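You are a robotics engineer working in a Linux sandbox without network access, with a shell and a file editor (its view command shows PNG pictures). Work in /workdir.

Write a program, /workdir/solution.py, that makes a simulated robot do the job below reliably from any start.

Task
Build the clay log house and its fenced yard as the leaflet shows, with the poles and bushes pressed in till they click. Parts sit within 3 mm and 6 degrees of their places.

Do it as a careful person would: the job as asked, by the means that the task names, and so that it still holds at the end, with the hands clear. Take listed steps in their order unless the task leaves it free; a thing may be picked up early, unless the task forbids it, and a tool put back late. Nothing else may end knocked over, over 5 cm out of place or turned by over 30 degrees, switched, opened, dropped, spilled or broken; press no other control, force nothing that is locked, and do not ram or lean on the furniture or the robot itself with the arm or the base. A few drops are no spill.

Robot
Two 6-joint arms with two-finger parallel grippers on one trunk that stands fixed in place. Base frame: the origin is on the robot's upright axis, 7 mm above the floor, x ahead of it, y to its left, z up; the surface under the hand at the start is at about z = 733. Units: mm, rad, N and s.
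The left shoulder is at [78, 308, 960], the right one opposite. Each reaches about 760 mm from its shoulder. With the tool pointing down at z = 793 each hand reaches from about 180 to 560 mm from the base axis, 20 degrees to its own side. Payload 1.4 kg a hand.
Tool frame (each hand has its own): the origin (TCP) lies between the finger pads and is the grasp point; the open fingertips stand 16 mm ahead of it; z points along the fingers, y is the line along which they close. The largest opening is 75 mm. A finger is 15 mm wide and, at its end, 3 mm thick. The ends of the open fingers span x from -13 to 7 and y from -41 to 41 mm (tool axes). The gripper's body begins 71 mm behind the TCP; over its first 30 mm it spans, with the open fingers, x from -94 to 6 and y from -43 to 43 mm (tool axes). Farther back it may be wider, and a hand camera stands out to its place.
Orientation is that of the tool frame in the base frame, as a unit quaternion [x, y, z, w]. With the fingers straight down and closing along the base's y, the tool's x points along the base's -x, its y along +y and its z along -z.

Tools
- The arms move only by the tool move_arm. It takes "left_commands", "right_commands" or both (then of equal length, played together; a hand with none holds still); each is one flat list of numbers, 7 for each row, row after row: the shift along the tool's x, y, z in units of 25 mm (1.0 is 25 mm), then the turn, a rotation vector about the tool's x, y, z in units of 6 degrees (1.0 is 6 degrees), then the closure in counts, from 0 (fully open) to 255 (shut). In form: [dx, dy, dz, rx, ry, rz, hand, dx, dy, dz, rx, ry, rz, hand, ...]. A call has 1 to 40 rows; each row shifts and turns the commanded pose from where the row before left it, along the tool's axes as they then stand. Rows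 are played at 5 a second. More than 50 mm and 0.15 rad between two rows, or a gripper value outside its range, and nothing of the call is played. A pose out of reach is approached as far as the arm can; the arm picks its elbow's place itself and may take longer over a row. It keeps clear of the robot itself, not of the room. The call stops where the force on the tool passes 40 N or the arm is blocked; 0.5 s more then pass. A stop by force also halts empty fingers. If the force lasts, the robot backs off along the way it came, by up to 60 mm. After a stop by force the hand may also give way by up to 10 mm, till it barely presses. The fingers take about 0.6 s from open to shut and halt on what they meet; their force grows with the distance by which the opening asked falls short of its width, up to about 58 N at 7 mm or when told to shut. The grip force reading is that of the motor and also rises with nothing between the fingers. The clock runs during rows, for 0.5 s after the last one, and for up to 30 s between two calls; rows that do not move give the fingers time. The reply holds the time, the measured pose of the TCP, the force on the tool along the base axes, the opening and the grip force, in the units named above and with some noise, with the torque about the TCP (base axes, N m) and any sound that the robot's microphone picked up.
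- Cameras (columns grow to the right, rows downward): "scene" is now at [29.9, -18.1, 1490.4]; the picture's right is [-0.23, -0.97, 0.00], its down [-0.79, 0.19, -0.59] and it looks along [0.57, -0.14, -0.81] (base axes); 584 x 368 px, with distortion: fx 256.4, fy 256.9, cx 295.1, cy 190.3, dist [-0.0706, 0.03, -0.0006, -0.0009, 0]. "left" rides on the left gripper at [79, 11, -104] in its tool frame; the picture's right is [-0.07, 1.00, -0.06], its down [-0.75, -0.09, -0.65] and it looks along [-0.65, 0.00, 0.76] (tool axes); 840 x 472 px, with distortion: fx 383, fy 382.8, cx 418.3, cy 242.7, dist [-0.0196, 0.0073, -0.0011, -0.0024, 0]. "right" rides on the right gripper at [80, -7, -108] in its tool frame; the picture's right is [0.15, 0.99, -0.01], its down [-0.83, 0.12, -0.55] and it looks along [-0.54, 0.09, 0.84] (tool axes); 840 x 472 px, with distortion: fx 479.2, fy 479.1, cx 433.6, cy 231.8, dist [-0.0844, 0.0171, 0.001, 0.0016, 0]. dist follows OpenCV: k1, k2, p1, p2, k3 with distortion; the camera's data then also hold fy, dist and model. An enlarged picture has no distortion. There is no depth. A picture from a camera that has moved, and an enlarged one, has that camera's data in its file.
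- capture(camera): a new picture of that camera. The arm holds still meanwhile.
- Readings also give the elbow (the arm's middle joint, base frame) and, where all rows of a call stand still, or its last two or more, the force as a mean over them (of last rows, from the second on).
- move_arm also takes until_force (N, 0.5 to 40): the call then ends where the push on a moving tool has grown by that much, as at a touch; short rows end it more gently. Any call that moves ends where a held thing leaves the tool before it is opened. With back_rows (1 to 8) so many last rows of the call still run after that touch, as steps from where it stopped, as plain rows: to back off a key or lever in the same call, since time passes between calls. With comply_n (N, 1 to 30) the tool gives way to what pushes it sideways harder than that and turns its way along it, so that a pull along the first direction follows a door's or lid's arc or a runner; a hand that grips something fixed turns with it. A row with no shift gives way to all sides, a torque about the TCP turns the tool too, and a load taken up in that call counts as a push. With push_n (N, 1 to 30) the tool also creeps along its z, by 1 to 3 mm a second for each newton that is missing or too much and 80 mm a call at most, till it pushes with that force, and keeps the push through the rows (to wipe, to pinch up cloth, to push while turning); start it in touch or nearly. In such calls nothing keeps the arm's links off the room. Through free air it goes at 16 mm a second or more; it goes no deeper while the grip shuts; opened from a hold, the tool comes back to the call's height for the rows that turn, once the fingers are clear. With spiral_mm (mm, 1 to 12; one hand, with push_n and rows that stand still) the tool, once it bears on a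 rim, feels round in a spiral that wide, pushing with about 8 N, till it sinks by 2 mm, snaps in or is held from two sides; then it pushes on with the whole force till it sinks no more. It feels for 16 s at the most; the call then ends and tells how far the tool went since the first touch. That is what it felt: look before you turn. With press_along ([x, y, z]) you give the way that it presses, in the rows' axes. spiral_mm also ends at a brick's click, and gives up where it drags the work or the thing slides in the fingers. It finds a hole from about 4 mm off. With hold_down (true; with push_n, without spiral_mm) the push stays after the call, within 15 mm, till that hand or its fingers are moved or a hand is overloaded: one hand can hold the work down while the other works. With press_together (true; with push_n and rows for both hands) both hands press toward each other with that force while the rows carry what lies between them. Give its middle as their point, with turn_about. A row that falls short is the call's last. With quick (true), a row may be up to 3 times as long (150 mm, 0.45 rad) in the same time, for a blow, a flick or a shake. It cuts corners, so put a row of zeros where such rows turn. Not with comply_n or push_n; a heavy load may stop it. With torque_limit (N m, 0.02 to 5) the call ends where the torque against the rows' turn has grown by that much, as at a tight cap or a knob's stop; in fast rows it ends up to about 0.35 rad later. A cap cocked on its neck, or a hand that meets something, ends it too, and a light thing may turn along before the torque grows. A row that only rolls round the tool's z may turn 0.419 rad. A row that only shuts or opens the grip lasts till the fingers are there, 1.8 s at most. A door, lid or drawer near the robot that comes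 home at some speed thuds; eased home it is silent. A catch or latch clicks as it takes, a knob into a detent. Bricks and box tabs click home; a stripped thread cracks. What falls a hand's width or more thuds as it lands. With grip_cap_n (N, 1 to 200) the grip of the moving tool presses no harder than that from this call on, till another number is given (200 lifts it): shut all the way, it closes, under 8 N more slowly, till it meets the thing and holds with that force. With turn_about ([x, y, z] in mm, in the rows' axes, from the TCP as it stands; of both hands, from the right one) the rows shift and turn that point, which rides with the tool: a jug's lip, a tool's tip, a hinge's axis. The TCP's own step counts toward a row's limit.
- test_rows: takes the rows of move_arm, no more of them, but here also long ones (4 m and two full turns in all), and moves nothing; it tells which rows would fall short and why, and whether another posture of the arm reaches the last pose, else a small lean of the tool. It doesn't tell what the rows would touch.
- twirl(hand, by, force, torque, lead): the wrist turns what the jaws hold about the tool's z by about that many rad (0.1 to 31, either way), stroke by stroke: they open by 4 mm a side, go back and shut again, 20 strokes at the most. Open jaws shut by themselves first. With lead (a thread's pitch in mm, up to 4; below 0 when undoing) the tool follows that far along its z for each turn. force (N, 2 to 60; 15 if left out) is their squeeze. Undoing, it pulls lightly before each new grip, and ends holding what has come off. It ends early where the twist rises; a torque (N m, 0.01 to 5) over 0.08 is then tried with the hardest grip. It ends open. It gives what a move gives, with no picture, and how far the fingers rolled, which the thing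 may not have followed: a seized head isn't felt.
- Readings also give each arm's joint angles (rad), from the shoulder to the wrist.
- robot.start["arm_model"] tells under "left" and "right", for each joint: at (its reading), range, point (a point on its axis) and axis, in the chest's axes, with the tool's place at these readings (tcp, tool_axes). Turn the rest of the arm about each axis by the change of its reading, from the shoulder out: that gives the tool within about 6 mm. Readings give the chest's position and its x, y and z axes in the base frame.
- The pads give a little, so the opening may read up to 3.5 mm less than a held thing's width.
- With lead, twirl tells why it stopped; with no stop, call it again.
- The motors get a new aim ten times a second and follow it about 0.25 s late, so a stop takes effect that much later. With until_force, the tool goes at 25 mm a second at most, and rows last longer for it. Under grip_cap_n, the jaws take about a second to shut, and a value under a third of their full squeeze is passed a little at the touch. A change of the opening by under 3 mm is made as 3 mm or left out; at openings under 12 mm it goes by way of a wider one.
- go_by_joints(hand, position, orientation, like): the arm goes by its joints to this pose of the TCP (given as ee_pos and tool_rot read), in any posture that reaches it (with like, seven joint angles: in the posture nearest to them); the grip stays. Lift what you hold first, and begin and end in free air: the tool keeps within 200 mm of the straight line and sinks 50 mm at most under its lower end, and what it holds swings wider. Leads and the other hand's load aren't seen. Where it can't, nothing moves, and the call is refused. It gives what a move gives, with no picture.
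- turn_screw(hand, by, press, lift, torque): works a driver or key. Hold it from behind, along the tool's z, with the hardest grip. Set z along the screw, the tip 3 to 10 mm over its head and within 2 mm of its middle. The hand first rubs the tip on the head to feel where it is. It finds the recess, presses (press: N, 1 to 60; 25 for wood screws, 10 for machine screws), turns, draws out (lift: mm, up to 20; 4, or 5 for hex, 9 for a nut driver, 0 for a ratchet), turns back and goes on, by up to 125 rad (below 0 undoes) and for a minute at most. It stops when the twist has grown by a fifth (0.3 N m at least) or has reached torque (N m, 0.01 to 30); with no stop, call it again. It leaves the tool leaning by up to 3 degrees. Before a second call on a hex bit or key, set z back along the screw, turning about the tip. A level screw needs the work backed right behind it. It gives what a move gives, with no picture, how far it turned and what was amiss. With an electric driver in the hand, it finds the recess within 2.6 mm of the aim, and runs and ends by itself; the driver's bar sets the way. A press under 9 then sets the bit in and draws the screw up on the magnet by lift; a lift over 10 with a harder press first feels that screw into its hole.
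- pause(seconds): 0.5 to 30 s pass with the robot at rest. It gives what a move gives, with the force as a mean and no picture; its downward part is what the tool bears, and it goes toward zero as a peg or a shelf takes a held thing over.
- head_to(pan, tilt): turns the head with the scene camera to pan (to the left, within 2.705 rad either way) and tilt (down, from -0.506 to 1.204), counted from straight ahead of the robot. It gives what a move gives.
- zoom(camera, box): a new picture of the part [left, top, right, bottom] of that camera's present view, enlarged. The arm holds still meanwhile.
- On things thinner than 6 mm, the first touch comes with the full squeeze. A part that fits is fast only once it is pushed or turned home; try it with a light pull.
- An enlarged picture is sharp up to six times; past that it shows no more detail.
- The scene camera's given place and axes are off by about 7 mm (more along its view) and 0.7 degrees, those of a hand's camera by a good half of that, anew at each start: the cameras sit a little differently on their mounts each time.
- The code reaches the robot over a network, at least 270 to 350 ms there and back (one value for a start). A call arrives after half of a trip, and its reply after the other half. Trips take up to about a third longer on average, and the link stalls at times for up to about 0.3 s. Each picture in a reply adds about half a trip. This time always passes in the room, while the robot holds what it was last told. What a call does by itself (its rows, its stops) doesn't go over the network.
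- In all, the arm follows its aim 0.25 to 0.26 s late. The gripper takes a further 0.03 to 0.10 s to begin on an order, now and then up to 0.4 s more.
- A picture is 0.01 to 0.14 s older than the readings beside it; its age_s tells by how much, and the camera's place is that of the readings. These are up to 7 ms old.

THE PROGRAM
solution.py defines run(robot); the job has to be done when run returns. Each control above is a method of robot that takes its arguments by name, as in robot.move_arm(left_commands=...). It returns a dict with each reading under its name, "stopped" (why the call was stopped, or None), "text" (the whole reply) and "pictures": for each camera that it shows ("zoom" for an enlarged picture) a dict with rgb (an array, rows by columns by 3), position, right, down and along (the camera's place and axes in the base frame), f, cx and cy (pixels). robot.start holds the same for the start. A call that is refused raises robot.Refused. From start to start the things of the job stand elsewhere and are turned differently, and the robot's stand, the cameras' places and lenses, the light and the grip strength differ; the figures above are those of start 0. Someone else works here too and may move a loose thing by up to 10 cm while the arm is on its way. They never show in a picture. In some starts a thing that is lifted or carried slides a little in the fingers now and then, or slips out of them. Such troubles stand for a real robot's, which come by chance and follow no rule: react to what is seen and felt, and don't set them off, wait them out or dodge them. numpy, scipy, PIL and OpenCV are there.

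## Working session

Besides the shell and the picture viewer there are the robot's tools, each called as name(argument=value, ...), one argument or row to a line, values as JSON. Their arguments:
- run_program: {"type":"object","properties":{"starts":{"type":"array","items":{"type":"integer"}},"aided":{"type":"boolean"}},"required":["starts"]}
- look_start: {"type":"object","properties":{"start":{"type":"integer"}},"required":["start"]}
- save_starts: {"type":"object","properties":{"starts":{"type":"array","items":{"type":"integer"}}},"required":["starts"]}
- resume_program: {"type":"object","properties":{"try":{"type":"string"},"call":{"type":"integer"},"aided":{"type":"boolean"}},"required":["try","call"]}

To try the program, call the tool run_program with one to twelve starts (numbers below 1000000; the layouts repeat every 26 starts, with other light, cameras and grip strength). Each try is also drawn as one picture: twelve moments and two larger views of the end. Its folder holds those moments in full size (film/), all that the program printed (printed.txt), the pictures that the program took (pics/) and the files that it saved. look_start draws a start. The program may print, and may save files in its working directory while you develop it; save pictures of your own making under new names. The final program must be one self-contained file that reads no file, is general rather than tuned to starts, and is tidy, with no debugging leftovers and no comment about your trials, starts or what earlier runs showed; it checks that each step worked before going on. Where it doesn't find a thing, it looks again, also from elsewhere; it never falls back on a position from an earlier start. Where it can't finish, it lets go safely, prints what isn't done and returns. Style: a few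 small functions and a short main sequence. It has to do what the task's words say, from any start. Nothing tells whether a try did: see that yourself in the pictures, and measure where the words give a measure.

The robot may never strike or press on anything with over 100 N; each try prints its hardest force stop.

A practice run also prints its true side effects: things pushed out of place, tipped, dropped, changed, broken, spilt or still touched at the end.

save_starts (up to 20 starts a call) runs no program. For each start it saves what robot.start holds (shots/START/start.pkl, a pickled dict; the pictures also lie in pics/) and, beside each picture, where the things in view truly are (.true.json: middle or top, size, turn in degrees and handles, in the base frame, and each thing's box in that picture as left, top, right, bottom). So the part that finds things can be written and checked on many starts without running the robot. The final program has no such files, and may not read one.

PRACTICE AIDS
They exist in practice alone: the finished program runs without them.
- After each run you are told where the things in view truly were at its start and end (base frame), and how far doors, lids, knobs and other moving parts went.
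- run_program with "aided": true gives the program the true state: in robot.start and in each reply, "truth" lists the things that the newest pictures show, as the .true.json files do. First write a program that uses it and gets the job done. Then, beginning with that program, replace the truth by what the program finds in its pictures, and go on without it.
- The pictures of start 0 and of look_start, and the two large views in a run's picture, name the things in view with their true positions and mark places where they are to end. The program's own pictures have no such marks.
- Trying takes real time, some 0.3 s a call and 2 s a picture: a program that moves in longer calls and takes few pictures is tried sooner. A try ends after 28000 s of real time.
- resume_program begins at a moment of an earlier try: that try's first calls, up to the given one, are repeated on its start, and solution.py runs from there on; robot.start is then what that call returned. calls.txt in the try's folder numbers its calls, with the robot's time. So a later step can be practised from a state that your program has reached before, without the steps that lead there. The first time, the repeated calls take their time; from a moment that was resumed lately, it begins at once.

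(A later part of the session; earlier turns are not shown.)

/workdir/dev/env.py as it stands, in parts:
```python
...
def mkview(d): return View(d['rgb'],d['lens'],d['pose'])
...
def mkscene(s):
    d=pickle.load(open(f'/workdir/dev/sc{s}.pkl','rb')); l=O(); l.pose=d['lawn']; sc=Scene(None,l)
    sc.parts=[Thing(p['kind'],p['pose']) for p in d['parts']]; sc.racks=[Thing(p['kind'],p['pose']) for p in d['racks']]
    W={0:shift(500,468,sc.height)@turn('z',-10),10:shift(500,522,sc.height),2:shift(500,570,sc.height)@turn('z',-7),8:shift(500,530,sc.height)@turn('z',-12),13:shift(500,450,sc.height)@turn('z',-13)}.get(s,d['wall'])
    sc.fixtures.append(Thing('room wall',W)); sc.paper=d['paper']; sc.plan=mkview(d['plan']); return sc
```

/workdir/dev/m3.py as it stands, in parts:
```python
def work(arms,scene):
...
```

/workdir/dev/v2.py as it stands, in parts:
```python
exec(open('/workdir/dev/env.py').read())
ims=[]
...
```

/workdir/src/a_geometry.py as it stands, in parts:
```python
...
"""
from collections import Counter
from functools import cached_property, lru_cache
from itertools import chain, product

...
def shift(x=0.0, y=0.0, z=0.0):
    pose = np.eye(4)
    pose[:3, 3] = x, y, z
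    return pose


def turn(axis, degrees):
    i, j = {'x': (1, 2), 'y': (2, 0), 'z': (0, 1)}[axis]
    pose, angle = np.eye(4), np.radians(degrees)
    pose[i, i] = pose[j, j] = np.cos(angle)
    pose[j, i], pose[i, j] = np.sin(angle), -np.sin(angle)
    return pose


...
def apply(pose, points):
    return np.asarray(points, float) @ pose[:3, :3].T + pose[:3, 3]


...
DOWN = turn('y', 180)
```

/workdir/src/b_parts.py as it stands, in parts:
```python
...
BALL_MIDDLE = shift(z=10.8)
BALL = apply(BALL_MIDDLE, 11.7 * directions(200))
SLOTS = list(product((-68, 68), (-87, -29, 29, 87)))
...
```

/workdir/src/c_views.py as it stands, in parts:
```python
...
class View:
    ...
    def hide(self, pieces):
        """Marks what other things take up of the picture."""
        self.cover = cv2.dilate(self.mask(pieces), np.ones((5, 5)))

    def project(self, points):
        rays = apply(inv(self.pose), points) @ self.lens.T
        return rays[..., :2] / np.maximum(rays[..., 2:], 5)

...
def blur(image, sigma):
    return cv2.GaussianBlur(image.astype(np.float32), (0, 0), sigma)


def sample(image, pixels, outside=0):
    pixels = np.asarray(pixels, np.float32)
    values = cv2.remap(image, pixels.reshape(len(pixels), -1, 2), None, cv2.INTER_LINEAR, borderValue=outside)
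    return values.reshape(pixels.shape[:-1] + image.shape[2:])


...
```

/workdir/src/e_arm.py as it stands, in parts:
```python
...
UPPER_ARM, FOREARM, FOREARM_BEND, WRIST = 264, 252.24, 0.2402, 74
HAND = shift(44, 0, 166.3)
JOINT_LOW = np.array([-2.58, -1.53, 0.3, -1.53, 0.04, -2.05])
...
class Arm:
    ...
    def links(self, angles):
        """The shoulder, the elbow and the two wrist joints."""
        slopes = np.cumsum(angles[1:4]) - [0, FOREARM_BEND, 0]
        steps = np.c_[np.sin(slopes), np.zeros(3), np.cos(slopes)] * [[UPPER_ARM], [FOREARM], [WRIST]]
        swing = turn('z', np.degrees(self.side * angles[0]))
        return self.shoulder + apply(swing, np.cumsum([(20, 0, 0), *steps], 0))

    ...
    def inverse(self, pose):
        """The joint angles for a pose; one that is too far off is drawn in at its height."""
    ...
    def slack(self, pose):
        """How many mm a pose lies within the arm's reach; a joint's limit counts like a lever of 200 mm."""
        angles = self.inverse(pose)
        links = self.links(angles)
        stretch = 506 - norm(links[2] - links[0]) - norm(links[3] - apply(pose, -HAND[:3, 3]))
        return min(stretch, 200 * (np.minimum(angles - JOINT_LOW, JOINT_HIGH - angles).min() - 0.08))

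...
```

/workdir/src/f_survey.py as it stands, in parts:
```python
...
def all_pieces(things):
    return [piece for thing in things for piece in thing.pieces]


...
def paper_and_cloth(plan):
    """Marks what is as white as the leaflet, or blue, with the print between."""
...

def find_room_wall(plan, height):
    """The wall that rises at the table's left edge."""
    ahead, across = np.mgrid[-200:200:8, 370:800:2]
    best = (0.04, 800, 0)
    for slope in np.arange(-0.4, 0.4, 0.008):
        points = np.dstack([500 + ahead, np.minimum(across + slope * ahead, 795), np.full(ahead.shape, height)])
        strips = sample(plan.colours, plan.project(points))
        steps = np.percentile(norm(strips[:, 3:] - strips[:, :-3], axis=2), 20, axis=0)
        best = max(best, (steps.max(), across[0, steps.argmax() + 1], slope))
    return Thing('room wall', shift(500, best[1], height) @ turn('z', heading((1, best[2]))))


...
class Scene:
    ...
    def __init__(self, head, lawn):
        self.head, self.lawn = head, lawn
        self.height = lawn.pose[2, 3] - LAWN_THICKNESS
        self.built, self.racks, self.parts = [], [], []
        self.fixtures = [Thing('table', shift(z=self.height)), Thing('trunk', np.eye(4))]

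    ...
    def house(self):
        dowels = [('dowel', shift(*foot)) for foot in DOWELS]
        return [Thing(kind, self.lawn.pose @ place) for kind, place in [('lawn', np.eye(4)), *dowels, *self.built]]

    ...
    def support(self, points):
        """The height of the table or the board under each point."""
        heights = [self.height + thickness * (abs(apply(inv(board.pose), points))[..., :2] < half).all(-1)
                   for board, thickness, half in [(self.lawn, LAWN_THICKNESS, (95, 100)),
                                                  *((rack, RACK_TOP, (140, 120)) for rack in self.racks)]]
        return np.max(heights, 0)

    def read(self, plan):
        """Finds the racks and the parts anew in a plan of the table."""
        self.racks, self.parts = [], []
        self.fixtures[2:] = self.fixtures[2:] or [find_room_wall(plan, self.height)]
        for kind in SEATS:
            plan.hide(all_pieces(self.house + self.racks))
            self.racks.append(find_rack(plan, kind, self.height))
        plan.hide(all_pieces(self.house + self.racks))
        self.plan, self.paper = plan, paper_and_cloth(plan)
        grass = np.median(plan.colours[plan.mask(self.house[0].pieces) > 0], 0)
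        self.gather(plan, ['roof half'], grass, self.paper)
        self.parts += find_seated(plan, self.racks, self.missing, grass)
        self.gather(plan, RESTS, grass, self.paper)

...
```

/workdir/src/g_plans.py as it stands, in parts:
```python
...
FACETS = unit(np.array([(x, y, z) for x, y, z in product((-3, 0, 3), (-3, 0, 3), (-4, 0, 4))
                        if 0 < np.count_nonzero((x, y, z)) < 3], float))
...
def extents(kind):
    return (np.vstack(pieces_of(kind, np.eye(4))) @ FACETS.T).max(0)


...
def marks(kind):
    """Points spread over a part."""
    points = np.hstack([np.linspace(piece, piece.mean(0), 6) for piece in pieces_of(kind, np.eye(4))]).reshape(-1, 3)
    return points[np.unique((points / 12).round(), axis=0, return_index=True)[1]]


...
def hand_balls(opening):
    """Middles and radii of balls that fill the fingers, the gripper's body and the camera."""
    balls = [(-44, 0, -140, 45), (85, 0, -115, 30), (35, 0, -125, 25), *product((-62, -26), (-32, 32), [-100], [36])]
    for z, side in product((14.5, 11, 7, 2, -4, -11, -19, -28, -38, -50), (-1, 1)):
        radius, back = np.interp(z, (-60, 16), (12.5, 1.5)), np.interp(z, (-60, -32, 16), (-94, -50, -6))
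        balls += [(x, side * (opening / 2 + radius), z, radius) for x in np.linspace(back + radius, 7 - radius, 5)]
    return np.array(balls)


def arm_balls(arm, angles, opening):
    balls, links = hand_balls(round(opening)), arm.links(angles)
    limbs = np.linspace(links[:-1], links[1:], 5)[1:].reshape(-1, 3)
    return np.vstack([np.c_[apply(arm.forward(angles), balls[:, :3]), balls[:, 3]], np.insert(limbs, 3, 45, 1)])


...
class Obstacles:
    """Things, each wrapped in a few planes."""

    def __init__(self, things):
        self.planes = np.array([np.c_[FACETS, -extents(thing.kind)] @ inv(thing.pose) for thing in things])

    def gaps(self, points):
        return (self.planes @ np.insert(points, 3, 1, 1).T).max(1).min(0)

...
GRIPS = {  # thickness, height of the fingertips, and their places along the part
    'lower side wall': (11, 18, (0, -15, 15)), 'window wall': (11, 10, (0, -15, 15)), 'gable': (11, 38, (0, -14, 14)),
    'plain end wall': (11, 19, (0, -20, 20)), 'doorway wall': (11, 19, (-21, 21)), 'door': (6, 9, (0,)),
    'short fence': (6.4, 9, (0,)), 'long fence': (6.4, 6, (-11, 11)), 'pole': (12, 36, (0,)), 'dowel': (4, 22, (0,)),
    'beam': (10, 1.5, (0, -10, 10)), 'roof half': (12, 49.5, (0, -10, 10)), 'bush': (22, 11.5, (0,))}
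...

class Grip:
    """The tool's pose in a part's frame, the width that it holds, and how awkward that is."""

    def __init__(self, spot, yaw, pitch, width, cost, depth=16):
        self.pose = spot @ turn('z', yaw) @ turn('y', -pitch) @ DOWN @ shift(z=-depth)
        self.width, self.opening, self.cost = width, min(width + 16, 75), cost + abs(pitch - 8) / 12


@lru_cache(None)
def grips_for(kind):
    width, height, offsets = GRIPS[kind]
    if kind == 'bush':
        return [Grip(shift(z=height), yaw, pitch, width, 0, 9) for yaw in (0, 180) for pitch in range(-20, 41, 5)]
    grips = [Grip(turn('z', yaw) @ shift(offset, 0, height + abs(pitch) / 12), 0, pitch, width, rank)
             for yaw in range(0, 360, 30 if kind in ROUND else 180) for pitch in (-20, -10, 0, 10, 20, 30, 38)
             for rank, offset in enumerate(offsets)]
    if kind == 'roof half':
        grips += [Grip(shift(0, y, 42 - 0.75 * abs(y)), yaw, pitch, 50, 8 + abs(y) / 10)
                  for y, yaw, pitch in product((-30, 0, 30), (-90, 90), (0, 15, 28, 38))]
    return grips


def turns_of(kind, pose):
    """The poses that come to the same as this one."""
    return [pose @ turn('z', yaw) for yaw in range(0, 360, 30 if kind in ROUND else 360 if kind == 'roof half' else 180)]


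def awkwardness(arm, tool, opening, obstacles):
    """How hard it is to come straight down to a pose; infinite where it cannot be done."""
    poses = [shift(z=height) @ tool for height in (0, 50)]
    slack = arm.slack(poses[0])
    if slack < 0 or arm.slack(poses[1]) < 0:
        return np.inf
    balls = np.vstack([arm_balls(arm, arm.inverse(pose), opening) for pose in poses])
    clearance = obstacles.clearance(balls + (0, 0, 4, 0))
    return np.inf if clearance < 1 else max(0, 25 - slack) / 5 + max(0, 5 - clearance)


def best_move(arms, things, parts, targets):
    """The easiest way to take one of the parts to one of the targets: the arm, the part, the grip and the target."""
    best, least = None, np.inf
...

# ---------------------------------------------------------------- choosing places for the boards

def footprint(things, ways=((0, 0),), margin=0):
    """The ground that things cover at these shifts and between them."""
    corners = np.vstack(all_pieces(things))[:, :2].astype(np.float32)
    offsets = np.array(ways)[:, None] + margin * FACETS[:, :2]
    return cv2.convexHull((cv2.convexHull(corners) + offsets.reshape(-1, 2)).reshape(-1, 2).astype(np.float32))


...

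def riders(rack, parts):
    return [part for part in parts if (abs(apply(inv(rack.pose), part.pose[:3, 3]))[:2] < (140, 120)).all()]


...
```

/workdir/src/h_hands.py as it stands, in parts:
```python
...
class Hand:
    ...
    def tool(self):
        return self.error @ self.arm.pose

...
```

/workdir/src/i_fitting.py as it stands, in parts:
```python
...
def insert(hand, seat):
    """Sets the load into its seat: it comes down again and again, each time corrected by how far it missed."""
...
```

View /workdir/v/a.png

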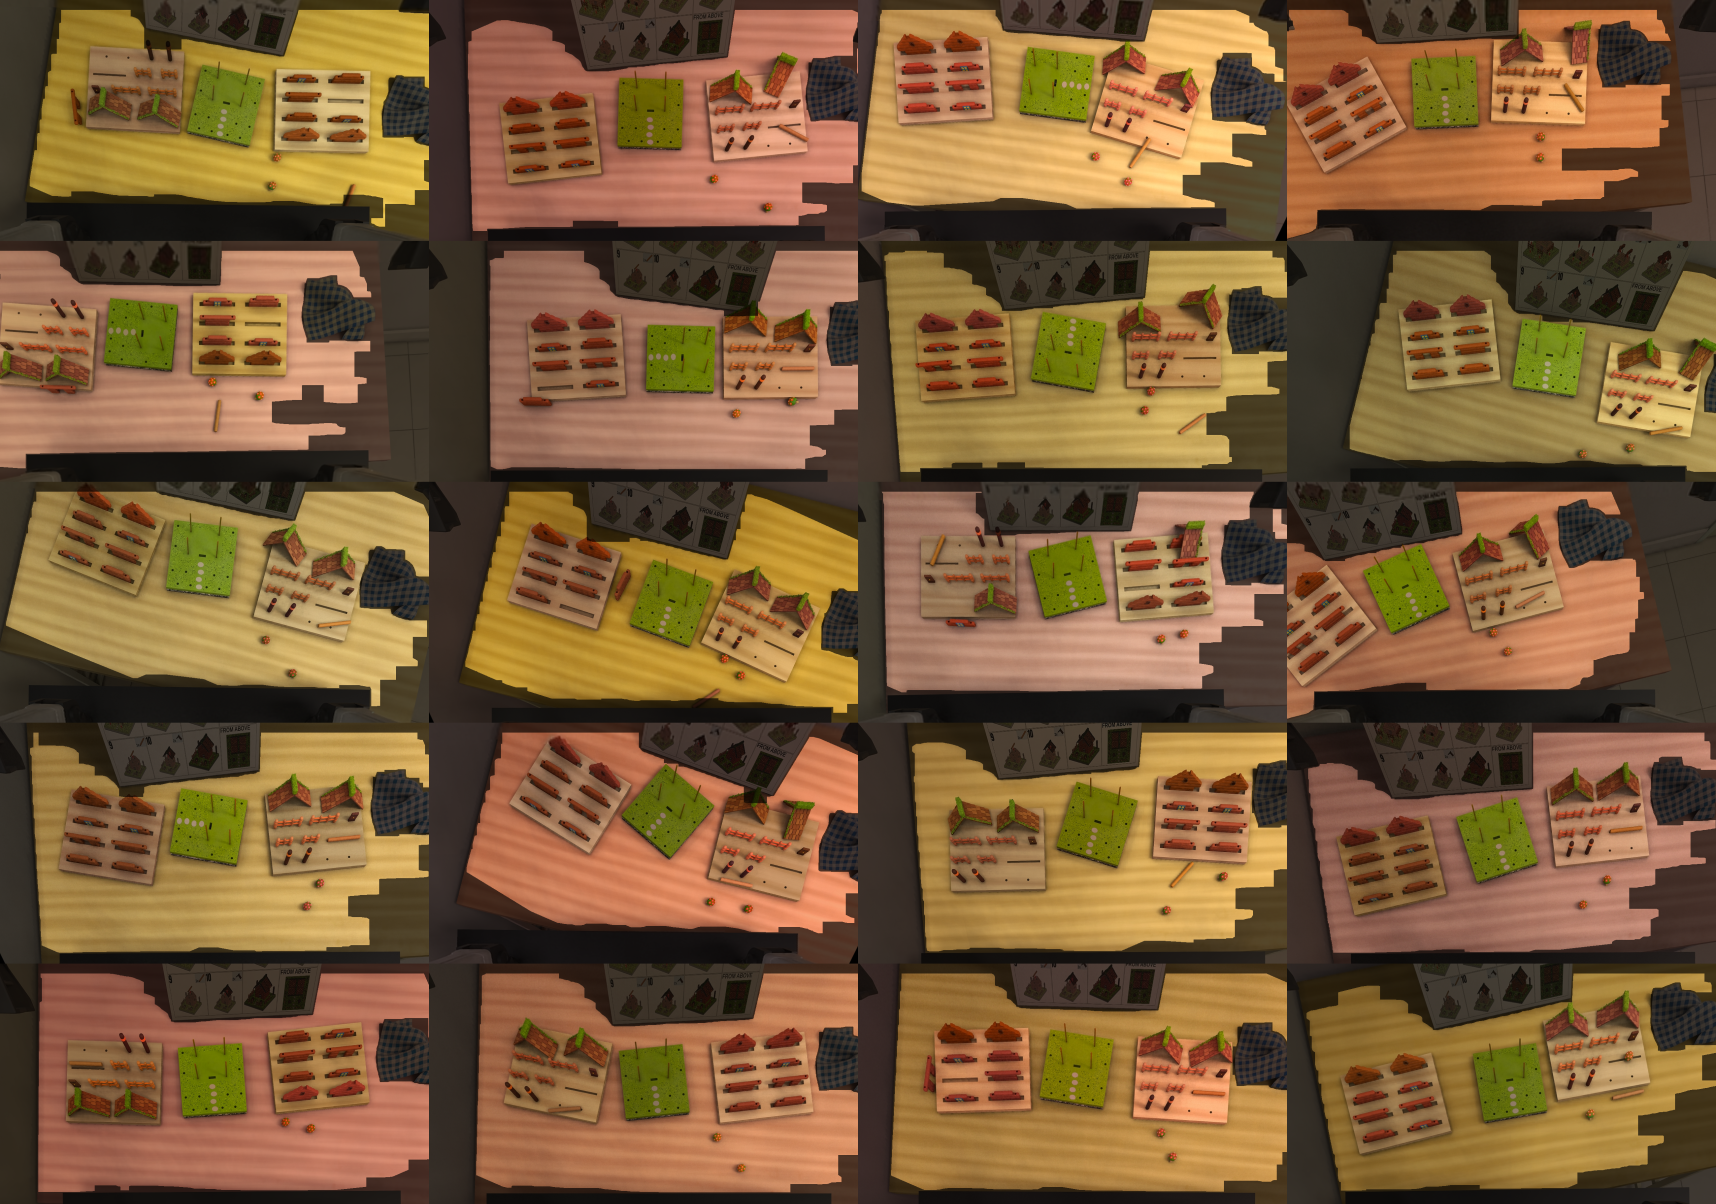

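```bash
cd /workdir && git init -q . 2>/dev/null; printf 'runs\nshots\npics\nv\nstart0\n*.pkl\n' > .gitignore; git add -A >/dev/null 2>&1; git -c user.name=a -c user.email=a@b commit -qm base 2>&1 | tail -1; cp -r src /tmp/src_bak0
python3 - <<'E'
import re
def sub(f,a,b,n=1):
    s=open(f).read(); assert s.count(a)>=1,(f,a); open(f,'w').write(s.replace(a,b))
sub('src/a_geometry.py','from collections import Counter','from collections import Counter, namedtuple')
sub('src/a_geometry.py','from itertools import chain, product','from itertools import chain, islice, product')
sub('src/e_arm.py',"""        return min(stretch, 200 *""","""        spare = norm(np.linspace(links[0], links[1], 9) - apply(pose, CAMERA), axis=1).min() - 85
        return min(stretch, spare, 200 *""")
sub('src/e_arm.py',"HAND = shift(44, 0, 166.3)","HAND, CAMERA = shift(44, 0, 166.3), (85, 0, -115)")
sub('src/g_plans.py',"(85, 0, -115, 30)","(*CAMERA, 30)")
sub('src/b_parts.py',"""BALL = apply(""","""BALL_LYING = shift(z=12) @ turn('y', 51) @ inv(BALL_MIDDLE)
BALL = apply(""")
sub('src/f_survey.py','''def find_room_wall(''','''def table_top(plan):
    """Marks the table, as far as it has the colour that it has round the boards."""
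    colours, away = blur(plan.colours, 3), cv2.distanceTransform(1 - plan.cover, cv2.DIST_L2, 3)
    alike = (norm(colours - np.median(colours[abs(away - 40) < 30], 0), axis=2) < 0.09) & (away < 280)
    alike = cv2.morphologyEx(alike.astype(np.uint8), cv2.MORPH_OPEN, np.ones((15, 15))) | (away < 30)
    labels = cv2.connectedComponents(alike)[1]
    corners = cv2.convexHull(np.argwhere(labels == np.median(labels[away == 0]))[:, ::-1].astype(np.int32))
    return cv2.fillConvexPoly(np.zeros_like(plan.cover), corners, 1)


def find_room_wall(''')
sub('src/f_survey.py',"""        self.plan, self.paper = plan, paper_and_cloth(plan)
""","""        self.plan, self.paper = plan, paper_and_cloth(plan)
        self.table = self.table | table_top(plan)
""")
sub('src/f_survey.py',"self.built, self.racks, self.parts = [], [], []","self.built, self.racks, self.parts, self.table = [], [], [], 0")
s=open('src/g_plans.py').read()
a=s.index("class Grip:"); b=s.index("# ---------------------------------------------------------------- choosing places")
s=s[:a]+'''class Grip:
    """The tool's pose in a part's frame, the width that it holds, and how much less sure it is than the best."""

    def __init__(self, spot, yaw, pitch, width, cost, depth=16):
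        self.pose = spot @ turn('z', yaw) @ turn('y', -pitch) @ DOWN @ shift(z=-depth)
        self.width, self.opening, self.cost = width, min(width + 16, 75), cost


Hold = namedtuple('Hold', 'cost arm grip part pose')  # an arm with a grip on a part that is in this pose


@lru_cache(None)
def grips_for(kind):
    width, height, offsets = GRIPS[kind]
    if kind == 'bush':
        return [Grip(inv(BALL_LYING) @ shift(z=height), yaw, pitch, width, 0, 10)
                for yaw in range(0, 360, 15) for pitch in (-30, *PITCHES)]
    grips = [Grip(turn('z', yaw) @ shift(offset, 0, height + abs(pitch) / 12), 0, pitch, width, rank)
             for yaw in range(0, 360, 30 if kind in ROUND else 180) for pitch in PITCHES
             for rank, offset in enumerate(offsets)]
    if kind == 'roof half':
        grips += [Grip(shift(0, y, 42 - 0.75 * abs(y)), yaw, pitch, 50, 8 + abs(y) / 10)
                  for y, yaw, pitch in product((-30, 0, 30), (-90, 90), PITCHES)]
    return grips


def turns_of(kind, pose):
    """The poses that come to the same as this one."""
    return [pose @ turn('z', yaw) for yaw in range(0, 360, 30 if kind in ROUND else 360 if kind == 'roof half' else 180)]


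def awkwardness(arm, tool, opening, obstacles):
    """How hard it is to come straight down to a pose; infinite where it cannot be done."""
    poses, (pitch, lean) = [shift(z=height) @ tool for height in (0, 50)], np.degrees(np.arcsin(-tool[2, :2].clip(-1, 1)))
    slack = arm.slack(poses[0]) if abs(lean) < 22 and tool[2, 2] < -0.5 else -1
    if slack < 0 or arm.slack(poses[1]) < 0:
        return np.inf
    balls = np.vstack([arm_balls(arm, arm.inverse(pose), opening) for pose in poses])
    clearance = obstacles.clearance(balls + (0, 0, 4, 0))
    if clearance < 1:
        return np.inf
    return max(0, 25 - slack) / 5 + max(0, 5 - clearance) + ((pitch - 8) / 25) ** 2 + abs(lean) / 5


def cheapest_first(options):
    return sorted((option for option in options if option[0] < np.inf), key=lambda option: option[0])


def all_holds(arms, part):
    return [Hold(grip.cost, arm, grip, part, part.pose) for arm in arms for grip in grips_for(part.kind)]


def carried(holds, poses, obstacles):
    """Those of the holds that also work with the part in one of these poses, the easiest first."""
    found = []
    for hold in holds:
        costs = [awkwardness(hold.arm, pose @ hold.grip.pose, hold.grip.opening, obstacles) for pose in poses]
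        found.append(hold._replace(cost=hold.cost + min(costs), pose=poses[np.argmin(costs)]))
    return cheapest_first(found)


def takings(arms, things, part):
    """The holds by which a part can be lifted from where it is."""
    obstacles, points = Obstacles(things, part), apply(part.pose, marks(part.kind))
    if obstacles.gaps(np.vstack([points + (0, 0, height) for height in (16, 30, 45)])).min() < -2:
        return []
    return carried(all_holds(arms, part), [part.pose], obstacles)


def moves(arms, things, parts, targets):
    """The ways to take one of the parts to one of the targets, the easiest first."""
    return cheapest_first(chain(*(carried(takings(arms, things, part), targets, Obstacles(things, part))
                                  for part in parts)))


'''+s[b:]
s=s.replace('''    def __init__(self, things):
        self.planes = np.array([np.c_[FACETS, -extents(thing.kind)] @ inv(thing.pose) for thing in things])
''','''    def __init__(self, things, left_out=None):
        self.planes = np.array([np.c_[FACETS, -extents(thing.kind)] @ inv(thing.pose)
                                for thing in things if thing is not left_out])
''')
s=s.replace("choosing places for the boards","choosing places")
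s=s.replace('''def riders(rack, parts):''','''def resting_places(scene, part, lanes):
    """Poses, each with a cost, in which a part lies free on the table or the yard rack, outside these lanes."""
    def corners(ground):
        return scene.plan.project(np.insert(ground[:, 0], 2, scene.height, 1)).round().astype(np.int32)

    free, found = (scene.table > scene.paper).astype(np.uint8), []
    others = [other for other in [scene.house[0], scene.racks[0], *scene.parts] if other is not part]
    for ground in [*lanes, *(footprint([other]) for other in others)]:
        cv2.fillConvexPoly(free, corners(ground), 0)
    cv2.polylines(free, [corners(footprint(scene.racks[1:]))], True, 0, 3)
    room = cv2.distanceTransform(free, cv2.DIST_L2, 3)
    spots = np.array(list(product(range(240, 600, 15), range(-600, 601, 15), [scene.height])))
    for yaw in range(0, 360, 30):
        rest = turn('z', yaw) @ (BALL_LYING if part.kind == 'bush' else np.eye(4))
        rooms = sample(room, scene.plan.project(spots[:, None] + apply(rest, marks(part.kind)) * (1, 1, 0))).min(1)
        costs = (45 - rooms).clip(0) / 8 + norm(spots - part.pose[:3, 3], axis=1) / 150
        found += [(cost, shift(*spot[:2], scene.support(spot)) @ rest) for cost, spot in zip(costs[rooms > 12], spots[rooms > 12])]
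    return cheapest_first(found)


def way_to_rest(holds, places, obstacles, onward=None):
    """The easiest way to lay a part down at one of the places, or None; from there one of the onward holds has to work."""
    best = []
    for cost, pose in places:
        if best and cost + holds[0].cost > best[0].cost - 3:
            break
        near = [[hold for hold in group if 170 < norm((pose[:3, 3] - hold.arm.shoulder)[:2]) < 520][:40]
                for group in (holds, onward or [])]
        there = carried(near[0], [pose], obstacles)[:1] if near[1] or not onward else []
        further = carried(near[1], [pose], obstacles) if there and onward else []
        if there and (further or not onward):
            cost += further[0].cost - onward[0].cost if onward else 0
            best = cheapest_first([*best, there[0]._replace(cost=there[0].cost + cost)])
    return best[0] if best else None


def riders(rack, parts):''')
open('src/g_plans.py','w').write(s)
s=open('dev/env.py').read()
s=s.replace("sc.plan=mkview(d['plan']); return sc","""sc.plan=mkview(d['plan'])
    sc.plan.hide(all_pieces(sc.house+sc.racks)); sc.table=table_top(sc.plan); rs=np.random.RandomState(s)
    for p in sc.parts:
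        if p.kind=='bush': c=(p.pose@BALL_MIDDLE)[:3,3]; p.pose=shift(*c[:2],sc.support(c))@turn('z',rs.uniform(0,360))@BALL_LYING
    return sc""")
open('dev/env.py','w').write(s)
E
```

```text
bash: line 239: git: command not found
```

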